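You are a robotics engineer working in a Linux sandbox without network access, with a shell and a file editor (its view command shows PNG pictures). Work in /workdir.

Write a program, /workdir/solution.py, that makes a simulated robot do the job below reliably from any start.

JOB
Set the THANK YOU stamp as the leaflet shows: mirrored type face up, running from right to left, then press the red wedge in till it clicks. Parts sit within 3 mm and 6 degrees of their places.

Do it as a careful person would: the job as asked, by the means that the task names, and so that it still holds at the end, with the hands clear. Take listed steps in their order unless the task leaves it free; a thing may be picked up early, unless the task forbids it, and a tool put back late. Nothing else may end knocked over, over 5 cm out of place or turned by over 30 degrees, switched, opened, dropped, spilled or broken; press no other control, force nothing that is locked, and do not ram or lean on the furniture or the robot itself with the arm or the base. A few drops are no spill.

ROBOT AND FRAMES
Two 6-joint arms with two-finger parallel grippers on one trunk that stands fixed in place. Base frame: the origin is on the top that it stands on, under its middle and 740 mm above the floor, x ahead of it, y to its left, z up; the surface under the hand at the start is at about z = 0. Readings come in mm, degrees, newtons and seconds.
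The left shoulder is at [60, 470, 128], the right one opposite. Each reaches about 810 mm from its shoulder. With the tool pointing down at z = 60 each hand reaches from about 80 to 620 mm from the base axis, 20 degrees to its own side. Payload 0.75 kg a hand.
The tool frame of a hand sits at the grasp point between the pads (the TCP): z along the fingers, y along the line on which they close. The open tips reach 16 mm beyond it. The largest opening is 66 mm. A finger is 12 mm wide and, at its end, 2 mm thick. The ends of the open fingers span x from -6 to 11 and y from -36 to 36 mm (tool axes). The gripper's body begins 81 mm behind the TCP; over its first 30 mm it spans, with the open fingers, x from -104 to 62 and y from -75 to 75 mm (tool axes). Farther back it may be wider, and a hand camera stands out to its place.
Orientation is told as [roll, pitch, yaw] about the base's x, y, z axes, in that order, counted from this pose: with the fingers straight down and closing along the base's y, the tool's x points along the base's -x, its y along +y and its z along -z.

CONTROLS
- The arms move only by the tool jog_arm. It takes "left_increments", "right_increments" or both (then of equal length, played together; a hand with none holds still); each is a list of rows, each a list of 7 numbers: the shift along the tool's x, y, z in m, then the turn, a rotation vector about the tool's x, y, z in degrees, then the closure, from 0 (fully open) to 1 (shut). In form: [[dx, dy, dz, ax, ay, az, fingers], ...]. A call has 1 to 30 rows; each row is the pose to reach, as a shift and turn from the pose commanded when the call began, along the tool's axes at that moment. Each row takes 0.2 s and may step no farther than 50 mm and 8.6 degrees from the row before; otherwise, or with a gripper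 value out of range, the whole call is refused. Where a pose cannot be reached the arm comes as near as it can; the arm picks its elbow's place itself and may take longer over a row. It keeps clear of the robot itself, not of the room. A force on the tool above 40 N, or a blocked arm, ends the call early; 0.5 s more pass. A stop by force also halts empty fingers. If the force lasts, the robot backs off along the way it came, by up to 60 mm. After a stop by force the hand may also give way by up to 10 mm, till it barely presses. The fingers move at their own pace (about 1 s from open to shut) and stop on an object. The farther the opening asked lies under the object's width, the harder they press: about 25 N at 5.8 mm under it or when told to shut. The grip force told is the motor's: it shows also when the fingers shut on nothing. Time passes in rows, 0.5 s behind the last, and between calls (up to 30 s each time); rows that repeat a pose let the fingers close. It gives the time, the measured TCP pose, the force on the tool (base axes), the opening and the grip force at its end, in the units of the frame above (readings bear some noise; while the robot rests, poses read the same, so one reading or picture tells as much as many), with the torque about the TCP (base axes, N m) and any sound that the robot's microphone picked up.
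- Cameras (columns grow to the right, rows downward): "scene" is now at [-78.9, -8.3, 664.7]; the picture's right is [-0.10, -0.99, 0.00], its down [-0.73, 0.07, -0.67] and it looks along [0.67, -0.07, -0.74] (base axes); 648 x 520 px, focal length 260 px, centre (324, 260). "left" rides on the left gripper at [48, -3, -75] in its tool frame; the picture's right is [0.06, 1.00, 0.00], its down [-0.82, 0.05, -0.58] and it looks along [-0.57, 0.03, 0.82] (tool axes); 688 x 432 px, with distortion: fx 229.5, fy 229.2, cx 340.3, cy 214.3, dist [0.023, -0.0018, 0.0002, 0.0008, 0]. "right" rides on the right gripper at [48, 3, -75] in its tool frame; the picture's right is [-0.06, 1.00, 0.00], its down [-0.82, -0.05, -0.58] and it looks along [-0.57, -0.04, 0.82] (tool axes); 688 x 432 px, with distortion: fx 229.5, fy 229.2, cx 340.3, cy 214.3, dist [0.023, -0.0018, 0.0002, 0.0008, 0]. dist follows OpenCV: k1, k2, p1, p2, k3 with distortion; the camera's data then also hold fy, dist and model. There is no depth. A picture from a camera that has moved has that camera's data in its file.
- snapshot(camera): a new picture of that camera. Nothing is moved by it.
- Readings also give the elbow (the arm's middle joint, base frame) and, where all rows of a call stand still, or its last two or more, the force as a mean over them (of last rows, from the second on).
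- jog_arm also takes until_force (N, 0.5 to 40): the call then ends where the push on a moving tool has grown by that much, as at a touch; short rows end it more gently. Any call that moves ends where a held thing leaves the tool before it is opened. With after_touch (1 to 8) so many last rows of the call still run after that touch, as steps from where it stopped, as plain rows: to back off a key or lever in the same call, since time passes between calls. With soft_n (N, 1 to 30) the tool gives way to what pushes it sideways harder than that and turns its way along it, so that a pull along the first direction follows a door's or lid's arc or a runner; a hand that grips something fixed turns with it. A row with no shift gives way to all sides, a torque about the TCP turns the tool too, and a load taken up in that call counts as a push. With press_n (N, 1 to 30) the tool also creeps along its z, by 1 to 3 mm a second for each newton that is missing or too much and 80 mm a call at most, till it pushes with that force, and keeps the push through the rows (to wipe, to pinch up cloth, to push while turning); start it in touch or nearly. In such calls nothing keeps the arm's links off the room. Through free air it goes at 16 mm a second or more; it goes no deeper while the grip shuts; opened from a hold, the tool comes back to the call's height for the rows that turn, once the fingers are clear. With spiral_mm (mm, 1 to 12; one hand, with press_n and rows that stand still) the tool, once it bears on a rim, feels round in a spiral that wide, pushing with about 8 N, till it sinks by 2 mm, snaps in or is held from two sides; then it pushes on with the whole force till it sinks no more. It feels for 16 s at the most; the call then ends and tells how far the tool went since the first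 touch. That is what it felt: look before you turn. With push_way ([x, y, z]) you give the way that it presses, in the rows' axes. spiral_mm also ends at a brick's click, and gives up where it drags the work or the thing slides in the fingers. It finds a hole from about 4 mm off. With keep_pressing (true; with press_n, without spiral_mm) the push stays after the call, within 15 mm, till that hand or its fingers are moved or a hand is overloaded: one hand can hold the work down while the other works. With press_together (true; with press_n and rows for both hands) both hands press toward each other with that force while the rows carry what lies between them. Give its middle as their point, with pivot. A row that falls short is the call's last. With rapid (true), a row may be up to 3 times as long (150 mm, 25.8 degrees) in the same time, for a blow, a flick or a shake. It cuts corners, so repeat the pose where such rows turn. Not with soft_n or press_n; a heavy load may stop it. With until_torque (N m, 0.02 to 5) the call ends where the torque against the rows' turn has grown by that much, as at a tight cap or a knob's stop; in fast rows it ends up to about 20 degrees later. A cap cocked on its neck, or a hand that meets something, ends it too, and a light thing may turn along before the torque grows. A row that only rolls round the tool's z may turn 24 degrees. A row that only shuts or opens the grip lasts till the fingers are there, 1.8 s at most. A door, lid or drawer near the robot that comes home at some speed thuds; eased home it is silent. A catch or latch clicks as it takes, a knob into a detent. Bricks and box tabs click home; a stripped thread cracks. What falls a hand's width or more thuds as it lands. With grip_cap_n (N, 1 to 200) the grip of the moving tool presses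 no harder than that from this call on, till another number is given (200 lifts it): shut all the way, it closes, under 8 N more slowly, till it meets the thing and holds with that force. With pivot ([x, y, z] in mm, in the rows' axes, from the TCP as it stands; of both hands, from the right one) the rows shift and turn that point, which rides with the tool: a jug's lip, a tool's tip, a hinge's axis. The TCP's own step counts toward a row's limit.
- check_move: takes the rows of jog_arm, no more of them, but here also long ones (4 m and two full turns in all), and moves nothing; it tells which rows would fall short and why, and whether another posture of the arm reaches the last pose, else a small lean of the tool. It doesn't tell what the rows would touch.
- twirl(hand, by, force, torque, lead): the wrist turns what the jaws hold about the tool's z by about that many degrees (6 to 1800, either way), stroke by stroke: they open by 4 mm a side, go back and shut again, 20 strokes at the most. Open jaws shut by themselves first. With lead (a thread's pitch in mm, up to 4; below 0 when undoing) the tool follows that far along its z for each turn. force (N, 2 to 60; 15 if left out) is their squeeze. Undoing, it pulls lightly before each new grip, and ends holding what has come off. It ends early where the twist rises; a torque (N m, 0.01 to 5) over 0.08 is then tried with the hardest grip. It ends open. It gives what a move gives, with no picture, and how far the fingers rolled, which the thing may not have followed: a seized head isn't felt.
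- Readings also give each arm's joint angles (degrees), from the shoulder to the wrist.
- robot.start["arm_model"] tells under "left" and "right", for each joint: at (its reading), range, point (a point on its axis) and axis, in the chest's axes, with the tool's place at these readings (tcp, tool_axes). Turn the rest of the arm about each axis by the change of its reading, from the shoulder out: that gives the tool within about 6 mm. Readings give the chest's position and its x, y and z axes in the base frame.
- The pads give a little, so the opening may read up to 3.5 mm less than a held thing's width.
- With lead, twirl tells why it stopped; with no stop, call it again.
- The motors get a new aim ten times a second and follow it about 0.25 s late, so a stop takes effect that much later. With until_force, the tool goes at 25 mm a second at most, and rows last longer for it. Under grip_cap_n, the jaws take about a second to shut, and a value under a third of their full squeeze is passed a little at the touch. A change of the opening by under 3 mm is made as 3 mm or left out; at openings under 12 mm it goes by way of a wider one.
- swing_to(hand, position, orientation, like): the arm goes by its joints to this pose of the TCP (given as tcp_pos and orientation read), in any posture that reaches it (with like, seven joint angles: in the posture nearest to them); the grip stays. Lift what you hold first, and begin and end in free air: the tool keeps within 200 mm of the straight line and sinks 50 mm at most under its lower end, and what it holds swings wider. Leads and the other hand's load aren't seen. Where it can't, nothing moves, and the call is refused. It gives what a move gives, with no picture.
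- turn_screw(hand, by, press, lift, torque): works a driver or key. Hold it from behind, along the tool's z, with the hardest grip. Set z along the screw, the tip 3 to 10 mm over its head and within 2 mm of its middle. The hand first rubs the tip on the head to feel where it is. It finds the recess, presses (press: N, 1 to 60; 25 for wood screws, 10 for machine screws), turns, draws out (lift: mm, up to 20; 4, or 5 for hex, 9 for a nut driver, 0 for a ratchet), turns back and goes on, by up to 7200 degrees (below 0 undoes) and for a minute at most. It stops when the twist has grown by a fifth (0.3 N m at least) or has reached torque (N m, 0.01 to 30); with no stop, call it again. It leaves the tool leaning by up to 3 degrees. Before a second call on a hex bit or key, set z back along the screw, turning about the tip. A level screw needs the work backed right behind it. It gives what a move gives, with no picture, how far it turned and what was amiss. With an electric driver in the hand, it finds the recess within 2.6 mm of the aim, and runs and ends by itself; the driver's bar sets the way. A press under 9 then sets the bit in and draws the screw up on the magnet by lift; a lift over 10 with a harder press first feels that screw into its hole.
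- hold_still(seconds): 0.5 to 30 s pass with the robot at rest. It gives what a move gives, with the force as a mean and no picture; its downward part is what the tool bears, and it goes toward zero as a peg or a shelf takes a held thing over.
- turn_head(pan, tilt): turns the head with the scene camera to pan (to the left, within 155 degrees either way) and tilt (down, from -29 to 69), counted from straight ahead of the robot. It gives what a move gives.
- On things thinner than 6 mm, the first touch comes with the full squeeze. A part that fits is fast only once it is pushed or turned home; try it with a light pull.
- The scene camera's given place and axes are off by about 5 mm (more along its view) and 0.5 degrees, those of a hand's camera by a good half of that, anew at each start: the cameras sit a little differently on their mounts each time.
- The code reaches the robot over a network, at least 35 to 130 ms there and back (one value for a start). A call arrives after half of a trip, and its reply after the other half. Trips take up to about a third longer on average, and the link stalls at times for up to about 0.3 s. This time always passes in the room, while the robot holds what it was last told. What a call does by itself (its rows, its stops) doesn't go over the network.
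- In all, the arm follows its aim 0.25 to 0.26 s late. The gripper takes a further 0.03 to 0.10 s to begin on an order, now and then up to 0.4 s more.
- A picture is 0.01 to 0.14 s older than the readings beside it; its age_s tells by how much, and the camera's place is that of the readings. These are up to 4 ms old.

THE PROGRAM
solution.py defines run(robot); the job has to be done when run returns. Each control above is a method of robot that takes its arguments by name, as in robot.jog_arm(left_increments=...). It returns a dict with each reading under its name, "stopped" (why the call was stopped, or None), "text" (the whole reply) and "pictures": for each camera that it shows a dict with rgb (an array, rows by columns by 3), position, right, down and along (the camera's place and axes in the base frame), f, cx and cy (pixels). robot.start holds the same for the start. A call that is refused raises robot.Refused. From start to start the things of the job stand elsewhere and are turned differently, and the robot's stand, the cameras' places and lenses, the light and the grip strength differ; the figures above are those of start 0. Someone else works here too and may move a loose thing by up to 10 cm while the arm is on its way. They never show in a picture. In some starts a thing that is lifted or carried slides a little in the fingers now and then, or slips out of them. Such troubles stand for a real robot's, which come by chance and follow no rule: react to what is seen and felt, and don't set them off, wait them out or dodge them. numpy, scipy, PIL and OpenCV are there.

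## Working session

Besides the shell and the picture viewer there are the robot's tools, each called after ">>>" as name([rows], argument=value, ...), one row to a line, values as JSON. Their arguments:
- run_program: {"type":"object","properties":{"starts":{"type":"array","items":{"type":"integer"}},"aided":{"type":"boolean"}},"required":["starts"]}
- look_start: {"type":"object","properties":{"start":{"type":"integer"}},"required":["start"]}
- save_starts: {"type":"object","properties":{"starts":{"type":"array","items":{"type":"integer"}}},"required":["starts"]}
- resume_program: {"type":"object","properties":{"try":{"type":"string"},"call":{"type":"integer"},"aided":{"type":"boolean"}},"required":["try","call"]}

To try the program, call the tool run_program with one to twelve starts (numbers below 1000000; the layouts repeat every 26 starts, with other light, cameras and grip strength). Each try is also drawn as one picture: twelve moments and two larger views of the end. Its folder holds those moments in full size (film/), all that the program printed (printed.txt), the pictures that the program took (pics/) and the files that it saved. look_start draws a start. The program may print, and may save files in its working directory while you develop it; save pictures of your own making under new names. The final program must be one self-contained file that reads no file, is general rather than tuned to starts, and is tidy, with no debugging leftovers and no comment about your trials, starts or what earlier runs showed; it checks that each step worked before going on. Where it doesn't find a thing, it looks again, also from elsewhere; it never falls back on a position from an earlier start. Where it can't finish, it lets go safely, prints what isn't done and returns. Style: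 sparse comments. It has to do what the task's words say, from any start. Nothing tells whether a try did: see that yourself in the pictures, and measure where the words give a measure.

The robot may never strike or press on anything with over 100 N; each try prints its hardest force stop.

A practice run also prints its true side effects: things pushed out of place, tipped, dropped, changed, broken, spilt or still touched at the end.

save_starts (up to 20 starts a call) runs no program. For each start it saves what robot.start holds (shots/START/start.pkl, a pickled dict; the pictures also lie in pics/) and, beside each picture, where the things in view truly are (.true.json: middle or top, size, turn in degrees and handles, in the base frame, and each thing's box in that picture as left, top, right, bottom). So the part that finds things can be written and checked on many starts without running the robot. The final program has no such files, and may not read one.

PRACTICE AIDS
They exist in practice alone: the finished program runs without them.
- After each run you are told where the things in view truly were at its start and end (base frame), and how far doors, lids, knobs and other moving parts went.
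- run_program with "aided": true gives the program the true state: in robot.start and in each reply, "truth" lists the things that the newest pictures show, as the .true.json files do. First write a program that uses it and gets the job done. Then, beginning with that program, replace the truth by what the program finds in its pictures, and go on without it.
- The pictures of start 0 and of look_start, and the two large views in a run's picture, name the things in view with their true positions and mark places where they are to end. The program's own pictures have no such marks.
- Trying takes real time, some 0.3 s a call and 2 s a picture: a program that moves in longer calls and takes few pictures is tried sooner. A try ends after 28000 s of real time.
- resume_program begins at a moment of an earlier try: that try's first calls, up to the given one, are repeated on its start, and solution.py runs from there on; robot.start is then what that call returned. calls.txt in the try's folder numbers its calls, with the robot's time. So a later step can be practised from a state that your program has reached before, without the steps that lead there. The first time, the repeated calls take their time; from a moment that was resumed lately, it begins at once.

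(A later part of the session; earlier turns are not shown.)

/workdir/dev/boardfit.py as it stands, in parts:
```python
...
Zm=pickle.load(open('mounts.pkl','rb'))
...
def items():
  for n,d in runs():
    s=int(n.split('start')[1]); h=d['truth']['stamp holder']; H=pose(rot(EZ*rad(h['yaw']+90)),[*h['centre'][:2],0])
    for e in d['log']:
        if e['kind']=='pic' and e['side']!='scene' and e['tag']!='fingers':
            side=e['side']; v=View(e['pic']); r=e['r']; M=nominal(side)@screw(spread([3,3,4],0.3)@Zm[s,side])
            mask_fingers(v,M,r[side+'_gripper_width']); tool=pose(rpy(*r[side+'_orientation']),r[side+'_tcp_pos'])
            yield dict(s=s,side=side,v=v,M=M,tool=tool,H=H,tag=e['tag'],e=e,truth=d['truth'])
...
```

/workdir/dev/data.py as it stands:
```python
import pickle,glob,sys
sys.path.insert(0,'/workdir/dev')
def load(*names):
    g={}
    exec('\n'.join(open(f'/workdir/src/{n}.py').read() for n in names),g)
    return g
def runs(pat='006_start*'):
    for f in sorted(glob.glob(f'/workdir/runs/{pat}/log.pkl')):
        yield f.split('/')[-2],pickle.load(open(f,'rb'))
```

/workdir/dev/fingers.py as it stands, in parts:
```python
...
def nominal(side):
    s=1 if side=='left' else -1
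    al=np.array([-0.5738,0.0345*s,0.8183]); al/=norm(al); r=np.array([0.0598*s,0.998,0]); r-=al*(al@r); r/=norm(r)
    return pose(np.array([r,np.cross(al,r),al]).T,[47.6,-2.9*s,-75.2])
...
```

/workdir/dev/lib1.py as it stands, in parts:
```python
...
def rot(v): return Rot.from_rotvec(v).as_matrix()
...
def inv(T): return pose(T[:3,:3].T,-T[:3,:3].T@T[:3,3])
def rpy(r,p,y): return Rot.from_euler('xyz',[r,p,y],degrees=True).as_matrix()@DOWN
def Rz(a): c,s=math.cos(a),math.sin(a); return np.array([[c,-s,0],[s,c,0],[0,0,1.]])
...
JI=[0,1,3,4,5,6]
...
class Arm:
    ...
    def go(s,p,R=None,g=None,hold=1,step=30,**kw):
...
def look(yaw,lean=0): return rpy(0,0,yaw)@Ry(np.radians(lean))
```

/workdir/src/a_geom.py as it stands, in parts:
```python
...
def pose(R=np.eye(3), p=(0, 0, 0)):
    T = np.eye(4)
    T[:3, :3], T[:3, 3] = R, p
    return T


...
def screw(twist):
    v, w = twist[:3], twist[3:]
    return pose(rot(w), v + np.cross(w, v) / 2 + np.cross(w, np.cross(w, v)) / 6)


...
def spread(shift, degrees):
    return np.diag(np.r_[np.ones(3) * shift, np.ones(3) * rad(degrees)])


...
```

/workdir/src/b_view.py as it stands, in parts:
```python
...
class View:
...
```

```bash
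cd /workdir/dev && cat > t1.py <<'E'
from boardfit import *
from lib1 import JI
np.set_printoptions(precision=4,suppress=True,linewidth=200)
its=list(items())
for it in its[:4]+its[30:34]:
    p=it['e']['pic']; print({k:v for k,v in p.items() if k!='rgb'})
    print(gap(it['v'].told,it['tool']@nominal(it['side'])))
print(its[3]['e']['r'])
d=pickle.load(open('/workdir/runs/005_start0/log.pkl','rb'))
d=d['log'] if isinstance(d,dict) else d
print(len(d), d[0].keys())
E
python t1.py; head -60 ../runs/005_start0/printed.txt; head -20 ../runs/006_start1/calls.txt
```

```text
{'position': array([272.5, 197.3, 227. ]), 'right': array([-0.062 ,  0.9981, -0.0052]), 'down': array([0.821 , 0.054 , 0.5683]), 'along': array([ 0.5675,  0.031 , -0.8227]), 'f': 229.5, 'cx': 340.3, 'cy': 214.3, 'fy': 229.2, 'dist': array([ 0.023 , -0.0018,  0.0002,  0.0008,  0.    ]), 'model': 'radial', 'age_s': 0.017}
[-1.5263 -0.3251  0.2511  0.0012  0.0006  0.0021]
{'position': array([174.3, 195. , 225.8]), 'right': array([-0.0595,  0.9983,  0.0012]), 'down': array([0.819 , 0.0482, 0.5717]), 'along': array([ 0.5706,  0.0349, -0.8205]), 'f': 229.5, 'cx': 340.3, 'cy': 214.3, 'fy': 229.2, 'dist': array([ 0.023 , -0.0018,  0.0002,  0.0008,  0.    ]), 'model': 'radial', 'age_s': 0.031}
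[-1.5628  0.6     0.6343  0.0008  0.0004 -0.0004]
{'position': array([ 82.6, 174. , 224.1]), 'right': array([-0.0606,  0.9982,  0.0024]), 'down': array([0.8154, 0.0481, 0.5768]), 'along': array([ 0.5757,  0.0369, -0.8168]), 'f': 229.5, 'cx': 340.3, 'cy': 214.3, 'fy': 229.2, 'dist': array([ 0.023 , -0.0018,  0.0002,  0.0008,  0.    ]), 'model': 'radial', 'age_s': 0.025}
[-1.4378  0.5312  0.4718  0.0007  0.0011  0.0007]
{'position': array([193. , 283.1, 151.2]), 'right': array([ 0.1956,  0.9806, -0.0127]), 'down': array([ 0.7992, -0.1518,  0.5817]), 'along': array([ 0.5685, -0.1239, -0.8133]), 'f': 229.5, 'cx': 340.3, 'cy': 214.3, 'fy': 229.2, 'dist': array([ 0.023 , -0.0018,  0.0002,  0.0008,  0.    ]), 'model': 'radial', 'age_s': 0.031}
[-1.1959  0.6381  0.3728  0.0003  0.0012 -0.0001]
{'position': array([157.6,   2.7, 145.3]), 'right': array([ 0.9979, -0.0626,  0.0142]), 'down': array([-0.0591, -0.8093,  0.5845]), 'along': array([-0.0251, -0.584 , -0.8113]), 'f': 229.5, 'cx': 340.3, 'cy': 214.3, 'fy': 229.2, 'dist': array([ 0.023 , -0.0018,  0.0002,  0.0008,  0.    ]), 'model': 'radial', 'age_s': 0.026}
[ 0.9809 -0.1088 -0.746  -0.0005  0.0004  0.0006]
{'position': array([156.7, -54.4, 134. ]), 'right': array([ 0.9979, -0.0644,  0.011 ]), 'down': array([-0.0581, -0.7998,  0.5975]), 'along': array([-0.0296, -0.5968, -0.8018]), 'f': 229.5, 'cx': 340.3, 'cy': 214.3, 'fy': 229.2, 'dist': array([ 0.023 , -0.0018,  0.0002,  0.0008,  0.    ]), 'model': 'radial', 'age_s': 0.034}
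[ 0.7269 -0.199  -0.281   0.0011  0.0011  0.0005]
{'position': array([ 106.4, -100.4,  173. ]), 'right': array([ 0.0605,  0.9977, -0.0307]), 'down': array([ 0.8126, -0.0313,  0.5821]), 'along': array([ 0.5798, -0.0602, -0.8125]), 'f': 229.5, 'cx': 340.3, 'cy': 214.3, 'fy': 229.2, 'dist': array([ 0.023 , -0.0018,  0.0002,  0.0008,  0.    ]), 'model': 'radial', 'age_s': 0.013}
[ 1.1533 -0.0607 -0.3536  0.0003  0.0013 -0.0004]
{'position': array([132.2, -78.3, 181.2]), 'right': array([-0.5952,  0.803 , -0.0318]), 'down': array([0.7464, 0.567 , 0.3486]), 'along': array([ 0.2979,  0.1838, -0.9367]), 'f': 229.5, 'cx': 340.3, 'cy': 214.3, 'fy': 229.2, 'dist': array([ 0.023 , -0.0018,  0.0002,  0.0008,  0.    ]), 'model': 'radial', 'age_s': 0.016}
[ 1.0695  0.2492 -0.1574 -0.0003  0.001   0.0002]
{'stopped': None, 'text': "time: 20.2\nleft_tcp_pos: [241.5, 272.1, 76.1]\nleft_orientation: [-0.7, -0.6, -14.7]\nleft_wrist_force: [-0.1, 0.4, 3.4]\nleft_wrist_torque: [0.1, 0.13, 0.02]\nleft_gripper_width: 40.1\nleft_finger_force: 0.1\nleft_joint angles: [47.2, -9.3, 0.0, 131.0, 0.4, 57.4, 32.3]\nleft_elbow: [67.0, 462.0, 434.2]\nright_tcp_pos: [230.1, -399.1, 259.4]\nright_orientation: [-0.2, -0.3, 19.7]\nright_wrist_force: [3.1, 0.8, 0.5]\nright_wrist_torque: [0.09, -0.07, -0.05]\nright_gripper_width: 66.0\nright_finger_force: 0.2\nright_joint angles: [22.9, -32.9, 0.0, 113.9, -0.2, 98.7, 3.1]\nright_elbow: [-44.0, -514.0, 412.1]\nleft joints allow a turn about the tool's z of: [200.0, -140.0]\nchest position: [-0.1, 0.1, 128.0]\nchest axes: [[1.0, 0.0, 0.0], [0.0, 1.0, 0.0], [0.0, 0.0, 1.0]]\nhead pan, tilt: [-8.7, 68.8]", 'time': 20.2, 'left_tcp_pos': [241.5, 272.1, 76.1], 'left_orientation': [-0.7, -0.6, -14.7], 'left_wrist_force': [-0.1, 0.4, 3.4], 'left_wrist_torque': [0.1, 0.13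, 0.02], 'left_gripper_width': 40.1, 'left_finger_force': 0.1, 'left_joint angles': [47.2, -9.3, 0.0, 131.0, 0.4, 57.4, 32.3], 'left_elbow': [67.0, 462.0, 434.2], 'right_tcp_pos': [230.1, -399.1, 259.4], 'right_orientation': [-0.2, -0.3, 19.7], 'right_wrist_force': [3.1, 0.8, 0.5], 'right_wrist_torque': [0.09, -0.07, -0.05], 'right_gripper_width': 66.0, 'right_finger_force': 0.2, 'right_joint angles': [22.9, -32.9, 0.0, 113.9, -0.2, 98.7, 3.1], 'right_elbow': [-44.0, -514.0, 412.1], "left joints allow a turn about the tool's z of": [200.0, -140.0], 'chest position': [-0.1, 0.1, 128.0], 'chest axes': [[1.0, 0.0, 0.0], [0.0, 1.0, 0.0], [0.0, 0.0, 1.0]], 'head pan, tilt': [-8.7, 68.8], 'truth': [{'name': 'letter t block', 'centre': [241.0, 272.0, 16.0], 'size': [15.0, 24.0, 25.0], 'yaw': 165.0, 'tilt': 23, 'foot_top_z': [0.0, 32.0]}, {'name': 'letter h block', 'centre': [190.0, -310.0, 20.0], 'size': [20.0, 24.0, 25.0], 'yaw': 19.0, 'tilt': 0, 'foot_top_z': [8.0, 33.0]}, {'name': 'letter a block', 'centre': [217.0, -196.0, 20.0], 'size': [18.0, 24.0, 25.0], 'yaw': -180.0, 'tilt': 0, 'foot_top_z': [8.0, 33.0]}, {'name': 'letter n block', 'centre': [207.0, 163.0, 20.0], 'size': [19.0, 24.0, 25.0], 'yaw': 32.0, 'tilt': 0, 'foot_top_z': [8.0, 33.0]}, {'name': 'letter k block', 'centre': [241.0, -370.0, 12.0], 'size': [17.0, 24.0, 25.0], 'yaw': -107.0, 'tilt': 0, 'foot_top_z': [0.0, 25.0]}, {'name': 'heart block', 'centre': [282.0, 242.0, 12.0], 'size': [22.0, 24.0, 25.0], 'yaw': -65.0, 'tilt': 0, 'foot_top_z': [0.0, 25.0]}, {'name': 'letter y block', 'centre': [291.0, 122.0, 12.0], 'size': [16.0, 24.0, 25.0], 'yaw': 162.0, 'tilt': 0, 'foot_top_z': [0.0, 25.0]}, {'name': 'letter o block', 'centre': [155.0, 299.0, 12.0], 'size': [21.0, 24.0, 25.0], 'yaw': -82.0, 'tilt': 0, 'foot_top_z':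 [0.0, 25.0]}, {'name': 'letter u block', 'centre': [142.0, -254.0, 20.0], 'size': [19.0, 24.0, 25.0], 'yaw': 125.0, 'tilt': 0, 'foot_top_z': [8.0, 33.0]}, {'name': 'locking wedge', 'centre': [102.0, -262.0, 15.0], 'size': [14.0, 24.0, 21.0], 'yaw': 144.0, 'tilt': 90, 'foot_top_z': [8.0, 22.0]}, {'name': 'letter e block', 'centre': [127.0, 170.0, 20.0], 'size': [14.0, 24.0, 25.0], 'yaw': -95.0, 'tilt': 0, 'foot_top_z': [8.0, 33.0]}, {'name': 'letter l block', 'centre': [207.0, -256.0, 20.0], 'size': [13.0, 24.0, 25.0], 'yaw': -87.0, 'tilt': 0, 'foot_top_z': [8.0, 33.0]}, {'name': 'type board', 'centre': [167.0, -43.0, 8.0], 'size': [600.0, 190.0, 16.0], 'yaw': -90.0, 'tilt': 0, 'foot_top_z': [0.0, 16.0]}, {'name': 'leaflet', 'centre': [426.0, -9.0, 133.0], 'size': [420.0, 193.0, 265.0], 'yaw': -92.0, 'tilt': 0, 'foot_top_z': [0.0, 265.0]}, {'name': 'stamp holder', 'centre': [152.0, -43.0, 19.0], 'size': [202.0, 46.0, 22.0], 'yaw': -90.0, 'tilt': 0, 'foot_top_z': [8.0, 30.0]}]}
92 dict_keys(['kind', 'side', 'cmd', 'path', 'kw', 'r'])
t 29.22342014312744
t 77.48984789848328
t 101.60674452781677
1 3.6 s jog_arm
2 5.9 s jog_arm
3 6.0 s snapshot
4 6.9 s jog_arm
5 7.0 s snapshot
6 9.3 s jog_arm
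7 9.4 s snapshot
8 11.7 s jog_arm
9 11.8 s snapshot
10 14.4 s jog_arm
11 14.6 s snapshot
12 16.3 s jog_arm
13 16.4 s snapshot
14 18.0 s jog_arm
15 18.2 s snapshot
16 20.2 s jog_arm
17 20.4 s snapshot
18 24.4 s jog_arm
19 24.6 s snapshot
20 27.4 s jog_arm
```

```bash
cd /workdir/dev && cat > t1.py <<'E'
from boardfit import *
np.set_printoptions(precision=2,suppress=True,linewidth=200)
for side in ('left','right'):
    A=[];Bm=[]
    for s in range(26):
        st=pickle.load(open(f'/workdir/shots/{s}/start.pkl','rb'))
        tool=pose(rpy(*st[side+'_orientation']),st[side+'_tcp_pos'])
        g=gap(inv(tool)@View(st['pictures'][side]).told,nominal(side)); g[3:]=np.degrees(g[3:]); A.append(g)
        g=gap(nominal(side)@screw(spread([3,3,4],0.3)@Zm[s,side]),nominal(side)); g[3:]=np.degrees(g[3:]); Bm.append(g)
    A=np.array(A);Bm=np.array(Bm); print(side,A.mean(0),A.std(0),Bm.mean(0),Bm.std(0))
its=list(items())
for key in sorted(set((it['s'],it['side']) for it in its)):
    G=np.array([gap(inv(it['tool'])@it['v'].told,nominal(it['side'])) for it in its if (it['s'],it['side'])==key]); G[:,3:]=np.degrees(G[:,3:]); print(key,G.mean(0),G.std(0))
for it in its[:12]:
    print(gap(inv(it['tool'])@it['v'].told,nominal(it['side'])), it['e']['r']['left_tcp_pos'],it['e']['r']['left_orientation'])
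E
python t1.py
```

```text
left [-0.23  0.08 -0.42 -0.01 -0.    0.04] [1.03 0.75 0.14 0.06 0.05 0.04] [-0.35  0.21  1.12 -0.13  0.   -0.07] [1.86 1.49 2.99 0.17 0.12 0.21]
right [ 0.09 -0.12  0.46 -0.02 -0.01  0.01] [0.69 0.5  0.29 0.06 0.06 0.06] [-0.48  0.1   1.29  0.08  0.01  0.13] [3.07 2.17 2.57 0.13 0.16 0.18]
(1, 'left') [ 0.66 -0.35 -0.5   0.01  0.02 -0.  ] [0.79 0.94 0.18 0.05 0.05 0.05]
(1, 'right') [-0.52 -0.41  0.55 -0.03 -0.01  0.01] [0.59 0.58 0.23 0.05 0.07 0.03]
(4, 'left') [-0.81 -0.09 -0.46  0.   -0.02  0.07] [0.84 0.91 0.22 0.03 0.04 0.06]
(4, 'right') [ 0.04  0.32  0.35  0.02 -0.01  0.02] [0.6  0.49 0.17 0.05 0.04 0.03]
(14, 'left') [ 0.11  0.69 -0.46 -0.01  0.03 -0.03] [0.83 0.48 0.2  0.06 0.04 0.05]
(14, 'right') [ 0.31 -0.33  0.23 -0.07 -0.02 -0.05] [0.51 0.41 0.13 0.04 0.05 0.03]
(20, 'left') [ 0.58  0.1  -0.33 -0.04  0.01 -0.03] [0.5  0.66 0.15 0.06 0.07 0.04]
(20, 'right') [-0.21 -0.25  0.24 -0.03 -0.05 -0.02] [0.47 0.39 0.15 0.07 0.07 0.03]
[ 1.53 -0.33 -0.24 -0.    0.   -0.  ] [321.1, 200.0, 151.2] [-0.4, 0.4, 0.0]
[ 1.56  0.6  -0.63 -0.    0.    0.  ] [223.2, 197.3, 149.8] [0.0, 0.2, 0.0]
[ 1.44  0.53 -0.48 -0.    0.   -0.  ] [131.9, 176.5, 148.6] [0.1, -0.2, 0.0]
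[ 1.31  0.31 -0.39  0.    0.    0.  ] [241.5, 272.1, 76.1] [-0.7, -0.6, -14.7]
[-0.97 -0.79 -0.62  0.   -0.   -0.  ] [208.3, 160.7, 76.7] [0.5, -0.1, -147.5]
[ 0.96 -0.84 -0.41  0.    0.    0.  ] [284.6, 241.1, 65.4] [-0.3, 0.2, -65.6]
[ 1.45  0.08 -0.66  0.    0.   -0.  ] [288.9, 123.4, 68.9] [-0.3, -0.2, -18.2]
[ 1.25 -1.64 -0.33  0.   -0.    0.  ] [158.4, 298.0, 67.6] [0.2, -0.6, -81.6]
[ 0.43 -1.19 -0.84  0.    0.   -0.  ] [129.0, 173.9, 76.4] [0.3, -0.5, -94.8]
[ 0.36 -1.26 -0.57  0.    0.    0.  ] [151.8, 40.2, 101.4] [0.4, -0.4, -90.1]
[ 0.36 -1.05 -0.61  0.   -0.   -0.  ] [152.3, 30.0, 73.3] [0.4, -0.1, -90.1]
[ 0.43 -1.47 -0.78  0.    0.   -0.  ] [153.4, -38.5, 71.9] [0.7, -7.7, -90.3]
```

```bash
cd /workdir && cat dev/lib1.py > solution.py && cat >> solution.py <<'E'
def run(robot):
    log=[]; t0=time.time()
    tr=robot.start['truth']; tr={t['name']:t for t in tr}
    h=tr['stamp holder']; hy=h['yaw']+90; H=pose(Rz(np.radians(hy)),[*h['centre'][:2],0])
    def at(x,y,z): return (H@[x,y,z,1])[:3]
    L=Arm(robot,'left',log); R=Arm(robot,'right',log)
    for A,s in ((L,1),(R,-1)):
        A.go([230,s*400,260],look(-s*20))
        A.last=robot.swing_to(hand=A.side,position=[230,s*380,240],orientation=[0,0,-s*25]); A.T=pose(look(-s*25),[230,s*380,240])
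        log.append(dict(kind='swing',side=A.side,cmd=A.T,path=[],r={k:v for k,v in A.last.items() if k!='pictures'}))
        print(A.last['text'])
    rng=np.random.default_rng(int(abs(h['centre'][0]*7+h['centre'][1])))
    for A,s in ((L,1),(R,-1)):
        for c,R0 in ((at(0,s*300,100),look(-s*40)),(at(50,s*150,100),look(-s*100,20)),(at(0,-s*30,100),look(-s*90,-20))):
            if not A.go(c,R0): continue
            for i in range(26):
                amp=[1,2,4,8,16][rng.integers(5)]
                p=A.T[:3,3]+rng.normal(0,amp,3); p=c+np.clip(p-c,-25,25)
                A.go(p,rot(rng.normal(0,np.radians(amp*.2),3))@(A.T[:3,:3] if amp<8 else R0),hold=int(rng.integers(0,3)),step=[5,30][rng.integers(2)])
                if i%9==0:
                    A.last=robot.hold_still(seconds=[1,5,25][i//9]); log.append(dict(kind='hold',side=A.side,cmd=A.T,path=[],r={k:v for k,v in A.last.items() if k!='pictures'}))
        A.go([230,s*400,260],look(-s*20))
    print('t',time.time()-t0)
    pickle.dump(dict(log=log,truth=tr,start=robot.start),open('log.pkl','wb'))
E
```

```text
(no output)
```

>>> run_program(starts=[2,7,11,16], aided=true)

```text
start 2: the program ran to its end; ended at 392 s after 186 calls; force stops 0; side effects: none; picture: runs/007_start2/film.png
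truly, at the start (base frame, mm): letter t block middle [289.0, 215.0, 20.0], turned -11.0 degrees; letter h block middle [257.0, -273.0, 12.0], turned 180.0 degrees; letter a block middle [163.0, -265.0, 12.0], turned -38.0 degrees; letter n block middle [386.0, 240.0, 12.0], turned -42.0 degrees; letter k block middle [294.0, -209.0, 20.0], turned -36.0 degrees; heart block middle [364.0, 392.0, 12.0], turned -99.0 degrees; letter y block middle [212.0, 382.0, 12.0], turned -7.0 degrees; letter o block middle [156.0, 288.0, 16.0], turned 82.0 degrees; letter u block middle [300.0, -268.0, 12.0], turned -167.0 degrees; locking wedge middle [161.0, -142.0, 7.0], turned -175.0 degrees; letter l block middle [307.0, -156.0, 20.0], turned -87.0 degrees; stamp holder middle [252.0, 57.0, 19.0], turned -90.0 degrees; type board middle [267.0, 57.0, 8.0], turned -90.0 degrees; letter e block middle [227.0, 270.0, 20.0], turned -95.0 degrees; leaflet middle [530.0, 95.0, 133.0], turned -95.0 degrees
truly, at the end (base frame, mm): letter t block middle [289.0, 215.0, 20.0], turned -11.0 degrees; letter h block middle [257.0, -273.0, 12.0], turned 180.0 degrees; letter a block middle [163.0, -265.0, 12.0], turned -38.0 degrees; letter n block middle [386.0, 240.0, 12.0], turned -42.0 degrees; letter k block middle [294.0, -209.0, 20.0], turned -36.0 degrees; heart block middle [364.0, 392.0, 12.0], turned -99.0 degrees; letter y block middle [212.0, 382.0, 12.0], turned -7.0 degrees; letter o block middle [156.0, 288.0, 16.0], turned 82.0 degrees; letter u block middle [300.0, -268.0, 12.0], turned -167.0 degrees; locking wedge middle [161.0, -142.0, 7.0], turned -175.0 degrees; letter e block middle [227.0, 270.0, 20.0], turned -95.0 degrees; letter l block middle [307.0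, -156.0, 20.0], turned -87.0 degrees; stamp holder middle [252.0, 57.0, 19.0], turned -90.0 degrees; type board middle [267.0, 57.0, 8.0], turned -90.0 degrees
time: 3.4
left_tcp_pos: [229.4, 380.6, 240.4]
left_orientation: [-0.3, 0.2, -24.9]
left_wrist_force: [0.7, 0.1, 3.3]
left_wrist_torque: [0.02, 0.2, -0.06]
left_gripper_width: 66.0
left_finger_force: 0.1
left_joint angles: [27.5, -31.6, 0.0, 116.8, 0.3, 95.1, 2.6]
left_elbow: [-35.1, 518.8, 415.0]
right_tcp_pos: [312.6, -163.9, 223.0]
right_orientation: [-0.5, 0.4, 0.4]
right_wrist_force: [0.8, 0.9, 1.0]
right_wrist_torque: [0.05, 0.01, -0.01]
right_gripper_width: 66.0
right_finger_force: 0.0
right_joint angles: [50.5, 7.7, 0.0, 81.2, 0.0, 91.7, 50.0]
right_elbow: [123.0, -393.1, 417.0]
chest position: [0.2, -0.1, 127.9]
chest axes: [[1.0, 0.0, 0.0], [0.0, 1.0, 0.0], [0.0, 0.0, 1.0]]
head pan, tilt: [10.1, 62.8]
time: 6.9
left_tcp_pos: [229.1, 380.6, 239.2]
left_orientation: [-0.2, 0.3, -24.9]
left_wrist_force: [0.6, -0.9, 2.6]
left_wrist_torque: [0.01, 0.19, -0.05]
left_gripper_width: 66.0
left_finger_force: 0.1
left_joint angles: [27.6, -31.6, 0.0, 117.0, 0.2, 95.0, 2.7]
left_elbow: [-34.1, 518.9, 415.0]
right_tcp_pos: [229.0, -380.9, 240.7]
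right_orientation: [0.0, 0.2, 25.0]
right_wrist_force: [0.4, 0.0, 3.2]
right_wrist_torque: [-0.03, 0.19, 0.05]
right_gripper_width: 66.0
right_finger_force: 0.1
right_joint angles: [27.8, -31.7, 0.0, 116.8, 0.0, 95.1, 2.8]
right_elbow: [-35.1, -520.0, 415.0]
chest position: [0.2, -0.1, 127.9]
chest axes: [[1.0, 0.0, 0.0], [0.0, 1.0, 0.0], [0.0, 0.0, 1.0]]
head pan, tilt: [10.1, 62.8]
t 414.3796377182007

start 7: the program ran to its end; ended at 390 s after 186 calls; force stops 0; side effects: none; picture: runs/007_start7/film.png
truly, at the start (base frame, mm): letter t block middle [322.0, 298.0, 12.0], turned 22.0 degrees; letter h block middle [307.0, -304.0, 20.0], turned -96.0 degrees; letter a block middle [201.0, -266.0, 20.0], turned -97.0 degrees; letter n block middle [253.0, 270.0, 12.0], turned -94.0 degrees; letter k block middle [202.0, -357.0, 12.0], turned -106.0 degrees; heart block middle [259.0, 217.0, 20.0], turned -77.0 degrees; letter y block middle [390.0, 247.0, 12.0], turned 115.0 degrees; letter o block middle [157.0, 185.0, 12.0], turned 91.0 degrees; letter u block middle [292.0, -221.0, 20.0], turned -161.0 degrees; locking wedge middle [212.0, -197.0, 15.0], turned 62.0 degrees; leaflet middle [477.0, -21.0, 133.0], turned -89.0 degrees; stamp holder middle [252.0, -43.0, 19.0], turned -90.0 degrees; type board middle [267.0, -43.0, 8.0], turned -90.0 degrees; letter l block middle [307.0, -256.0, 20.0], turned -87.0 degrees; letter e block middle [227.0, 170.0, 20.0], turned -95.0 degrees
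truly, at the end (base frame, mm): letter t block middle [322.0, 298.0, 12.0], turned 22.0 degrees; letter h block middle [307.0, -304.0, 20.0], turned -96.0 degrees; letter a block middle [201.0, -266.0, 20.0], turned -97.0 degrees; letter n block middle [253.0, 270.0, 12.0], turned -94.0 degrees; letter k block middle [199.0, -433.0, 12.0], turned -106.0 degrees; heart block middle [259.0, 217.0, 20.0], turned -77.0 degrees; letter y block middle [390.0, 247.0, 12.0], turned 115.0 degrees; letter o block middle [157.0, 185.0, 12.0], turned 91.0 degrees; letter u block middle [292.0, -221.0, 20.0], turned -161.0 degrees; locking wedge middle [212.0, -197.0, 15.0], turned 62.0 degrees; letter l block middle [307.0, -256.0, 20.0], turned -87.0 degrees; letter e block middle [227.0, 170.0, 20.0], turned -95.0 degrees; stamp holder middle [252.0, -43.0, 19.0], turned -90.0 degrees; type board middle [267.0, -43.0, 8.0], turned -90.0 degrees
time: 4.3
left_tcp_pos: [229.1, 380.7, 240.1]
left_orientation: [-0.1, 0.4, -24.7]
left_wrist_force: [0.3, -0.8, 3.2]
left_wrist_torque: [0.04, 0.18, -0.01]
left_gripper_width: 66.0
left_finger_force: 0.0
left_joint angles: [27.7, -31.6, 0.0, 116.7, 0.1, 95.3, 2.9]
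left_elbow: [-34.1, 519.0, 415.0]
right_tcp_pos: [390.3, -314.8, 261.2]
right_orientation: [-0.5, 0.6, 0.1]
right_wrist_force: [1.2, 0.8, 1.0]
right_wrist_torque: [0.0, 0.06, 0.01]
right_gripper_width: 66.0
right_finger_force: 0.1
right_joint angles: [25.2, 1.9, 0.0, 81.4, -0.2, 97.5, 25.1]
right_elbow: [123.1, -440.1, 426.0]
chest position: [-0.0, -0.0, 128.0]
chest axes: [[1.0, 0.0, 0.0], [0.0, 1.0, 0.0], [0.0, 0.0, 1.0]]
head pan, tilt: [1.6, 66.7]
time: 7.3
left_tcp_pos: [229.3, 380.3, 239.3]
left_orientation: [0.0, 0.3, -24.8]
left_wrist_force: [0.9, 0.1, 2.8]
left_wrist_torque: [0.05, 0.15, -0.01]
left_gripper_width: 66.0
left_finger_force: 0.1
left_joint angles: [27.8, -31.5, 0.0, 116.9, 0.0, 95.0, 3.0]
left_elbow: [-34.1, 519.9, 415.0]
right_tcp_pos: [229.7, -381.0, 240.7]
right_orientation: [-0.1, 0.2, 24.9]
right_wrist_force: [0.6, -0.8, 3.3]
right_wrist_torque: [-0.08, 0.18, -0.02]
right_gripper_width: 66.0
right_finger_force: 0.0
right_joint angles: [27.8, -31.6, 0.0, 116.7, -0.1, 95.2, 2.8]
right_elbow: [-33.9, -519.9, 415.0]
chest position: [-0.0, -0.0, 128.0]
chest axes: [[1.0, 0.0, 0.0], [0.0, 1.0, 0.0], [0.0, 0.0, 1.0]]
head pan, tilt: [1.6, 66.7]
t 419.65852308273315

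start 11: the program ran to its end; ended at 402 s after 186 calls; force stops 0; side effects: none; picture: runs/007_start11/film.png
truly, at the start (base frame, mm): letter t block middle [388.0, 214.0, 12.0], turned 81.0 degrees; letter h block middle [291.0, -271.0, 12.0], turned -173.0 degrees; letter a block middle [251.0, -190.0, 20.0], turned 113.0 degrees; letter n block middle [264.0, 229.0, 20.0], turned -31.0 degrees; letter k block middle [201.0, -188.0, 20.0], turned -16.0 degrees; heart block middle [213.0, 386.0, 11.0], turned 88.0 degrees; letter y block middle [308.0, 394.0, 12.0], turned 59.0 degrees; letter o block middle [258.0, 400.0, 12.0], turned -156.0 degrees; letter u block middle [163.0, -272.0, 12.0], turned 33.0 degrees; locking wedge middle [112.0, -125.0, 7.0], turned 36.0 degrees; stamp holder middle [252.0, 57.0, 19.0], turned -90.0 degrees; type board middle [267.0, 57.0, 8.0], turned -90.0 degrees; leaflet middle [522.0, 99.0, 133.0], turned -89.0 degrees; letter e block middle [227.0, 270.0, 20.0], turned -95.0 degrees; letter l block middle [307.0, -156.0, 20.0], turned -87.0 degrees
truly, at the end (base frame, mm): letter t block middle [388.0, 214.0, 12.0], turned 81.0 degrees; letter h block middle [291.0, -271.0, 12.0], turned -173.0 degrees; letter a block middle [251.0, -190.0, 20.0], turned 113.0 degrees; letter n block middle [264.0, 229.0, 20.0], turned -31.0 degrees; letter k block middle [201.0, -188.0, 20.0], turned -16.0 degrees; heart block middle [213.0, 386.0, 11.0], turned 88.0 degrees; letter y block middle [308.0, 394.0, 12.0], turned 59.0 degrees; letter o block middle [258.0, 400.0, 12.0], turned -156.0 degrees; letter u block middle [163.0, -272.0, 12.0], turned 33.0 degrees; locking wedge middle [112.0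, -125.0, 7.0], turned 36.0 degrees; letter e block middle [227.0, 270.0, 20.0], turned -95.0 degrees; letter l block middle [307.0, -156.0, 20.0], turned -87.0 degrees; stamp holder middle [252.0, 57.0, 19.0], turned -90.0 degrees; type board middle [267.0, 57.0, 8.0], turned -90.0 degrees; leaflet middle [522.0, 99.0, 133.0], turned -89.0 degrees
time: 3.8
left_tcp_pos: [229.7, 380.8, 240.1]
left_orientation: [0.0, 0.1, -24.9]
left_wrist_force: [1.2, 0.4, 2.6]
left_wrist_torque: [0.0, 0.13, -0.03]
left_gripper_width: 66.0
left_finger_force: 0.0
left_joint angles: [27.7, -31.7, 0.0, 116.9, 0.0, 95.0, 2.8]
left_elbow: [-34.9, 519.9, 415.1]
right_tcp_pos: [314.1, -160.3, 284.2]
right_orientation: [-0.5, 0.6, 0.3]
right_wrist_force: [0.2, -0.6, -0.4]
right_wrist_torque: [0.02, -0.05, -0.02]
right_gripper_width: 66.0
right_finger_force: 0.1
right_joint angles: [50.5, 10.2, 0.0, 66.1, 0.2, 104.5, 50.2]
right_elbow: [131.1, -383.9, 413.0]
chest position: [0.3, -0.2, 128.0]
chest axes: [[1.0, 0.0, 0.0], [0.0, 1.0, 0.0], [0.0, 0.0, 1.0]]
head pan, tilt: [1.7, 65.3]
time: 7.3
left_tcp_pos: [229.5, 380.9, 239.4]
left_orientation: [0.1, 0.2, -25.0]
left_wrist_force: [-0.4, -0.3, 2.2]
left_wrist_torque: [0.02, 0.11, -0.04]
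left_gripper_width: 66.0
left_finger_force: 0.0
left_joint angles: [27.8, -31.6, 0.0, 117.0, -0.1, 94.9, 2.8]
left_elbow: [-34.0, 519.9, 415.2]
right_tcp_pos: [229.3, -380.9, 240.2]
right_orientation: [0.1, 0.0, 24.8]
right_wrist_force: [0.8, -0.8, 3.3]
right_wrist_torque: [-0.02, 0.21, 0.01]
right_gripper_width: 66.0
right_finger_force: 0.0
right_joint angles: [27.6, -31.8, 0.0, 116.9, 0.1, 95.0, 2.8]
right_elbow: [-34.9, -520.0, 413.8]
chest position: [0.3, -0.2, 128.0]
chest axes: [[1.0, 0.0, 0.0], [0.0, 1.0, 0.0], [0.0, 0.0, 1.0]]
head pan, tilt: [1.7, 65.3]
t 431.34303736686707

start 16: the program ran to its end; ended at 398 s after 186 calls; force stops 0; side effects: none; picture: runs/007_start16/film.png
truly, at the start (base frame, mm): letter t block middle [304.0, 298.0, 20.0], turned 176.0 degrees; letter h block middle [218.0, -147.0, 20.0], turned -130.0 degrees; letter a block middle [244.0, -222.0, 20.0], turned -107.0 degrees; letter n block middle [296.0, 207.0, 20.0], turned 157.0 degrees; letter k block middle [267.0, -155.0, 20.0], turned -53.0 degrees; heart block middle [212.0, 394.0, 12.0], turned 119.0 degrees; letter y block middle [256.0, 398.0, 12.0], turned -82.0 degrees; letter o block middle [388.0, 291.0, 12.0], turned -56.0 degrees; letter u block middle [329.0, -282.0, 9.0], turned -139.0 degrees; locking wedge middle [181.0, -270.0, 7.0], turned 76.0 degrees; letter l block middle [307.0, -156.0, 20.0], turned -87.0 degrees; leaflet middle [513.0, 29.0, 133.0], turned -86.0 degrees; letter e block middle [227.0, 270.0, 20.0], turned -95.0 degrees; stamp holder middle [252.0, 57.0, 19.0], turned -90.0 degrees; type board middle [267.0, 57.0, 8.0], turned -90.0 degrees
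truly, at the end (base frame, mm): letter t block middle [304.0, 298.0, 20.0], turned 176.0 degrees; letter h block middle [218.0, -147.0, 20.0], turned -130.0 degrees; letter a block middle [244.0, -222.0, 20.0], turned -107.0 degrees; letter n block middle [296.0, 207.0, 20.0], turned 157.0 degrees; letter k block middle [267.0, -155.0, 20.0], turned -53.0 degrees; heart block middle [212.0, 394.0, 12.0], turned 119.0 degrees; letter y block middle [256.0, 398.0, 12.0], turned -82.0 degrees; letter o block middle [388.0, 291.0, 12.0], turned -56.0 degrees; letter u block middle [329.0, -282.0, 9.0], turned -139.0 degrees; locking wedge middle [181.0, -270.0, 7.0], turned 76.0 degrees; letter e block middle [227.0, 270.0, 20.0], turned -95.0 degrees; letter l block middle [307.0, -156.0, 20.0], turned -87.0 degrees; stamp holder middle [252.0, 57.0, 19.0], turned -90.0 degrees; type board middle [267.0, 57.0, 8.0], turned -90.0 degrees
time: 3.3
left_tcp_pos: [229.2, 380.7, 239.7]
left_orientation: [-0.1, 0.5, -25.0]
left_wrist_force: [0.3, 0.0, 3.3]
left_wrist_torque: [-0.01, 0.15, 0.0]
left_gripper_width: 66.0
left_finger_force: 0.0
left_joint angles: [27.7, -31.4, 0.0, 116.8, 0.1, 95.2, 2.7]
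left_elbow: [-33.8, 519.0, 415.0]
right_tcp_pos: [337.6, -102.9, 221.3]
right_orientation: [-0.7, 0.6, 0.3]
right_wrist_force: [1.8, 1.7, 1.6]
right_wrist_torque: [-0.13, 0.09, -0.04]
right_gripper_width: 66.0
right_finger_force: 0.1
right_joint angles: [52.9, 21.6, 0.0, 61.6, 0.0, 97.8, 52.6]
right_elbow: [160.0, -338.3, 384.9]
chest position: [0.1, -0.1, 127.9]
chest axes: [[1.0, 0.0, 0.0], [0.0, 1.0, 0.0], [0.0, 0.0, 1.0]]
head pan, tilt: [8.0, 63.8]
time: 7.2
left_tcp_pos: [229.3, 380.5, 238.6]
left_orientation: [-0.1, 0.6, -25.1]
left_wrist_force: [0.5, 0.7, 2.3]
left_wrist_torque: [0.03, 0.13, -0.04]
left_gripper_width: 66.0
left_finger_force: 0.0
left_joint angles: [27.8, -31.4, 0.0, 116.9, 0.1, 95.1, 2.7]
left_elbow: [-32.9, 519.0, 415.0]
right_tcp_pos: [228.9, -380.5, 240.2]
right_orientation: [0.1, 0.1, 24.9]
right_wrist_force: [0.4, -0.2, 3.2]
right_wrist_torque: [0.0, 0.16, 0.05]
right_gripper_width: 66.0
right_finger_force: 0.0
right_joint angles: [27.8, -31.8, 0.0, 116.9, 0.1, 95.0, 2.9]
right_elbow: [-34.9, -520.1, 414.0]
chest position: [0.1, -0.1, 127.9]
chest axes: [[1.0, 0.0, 0.0], [0.0, 1.0, 0.0], [0.0, 0.0, 1.0]]
head pan, tilt: [8.0, 63.8]
t 435.03155422210693
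```

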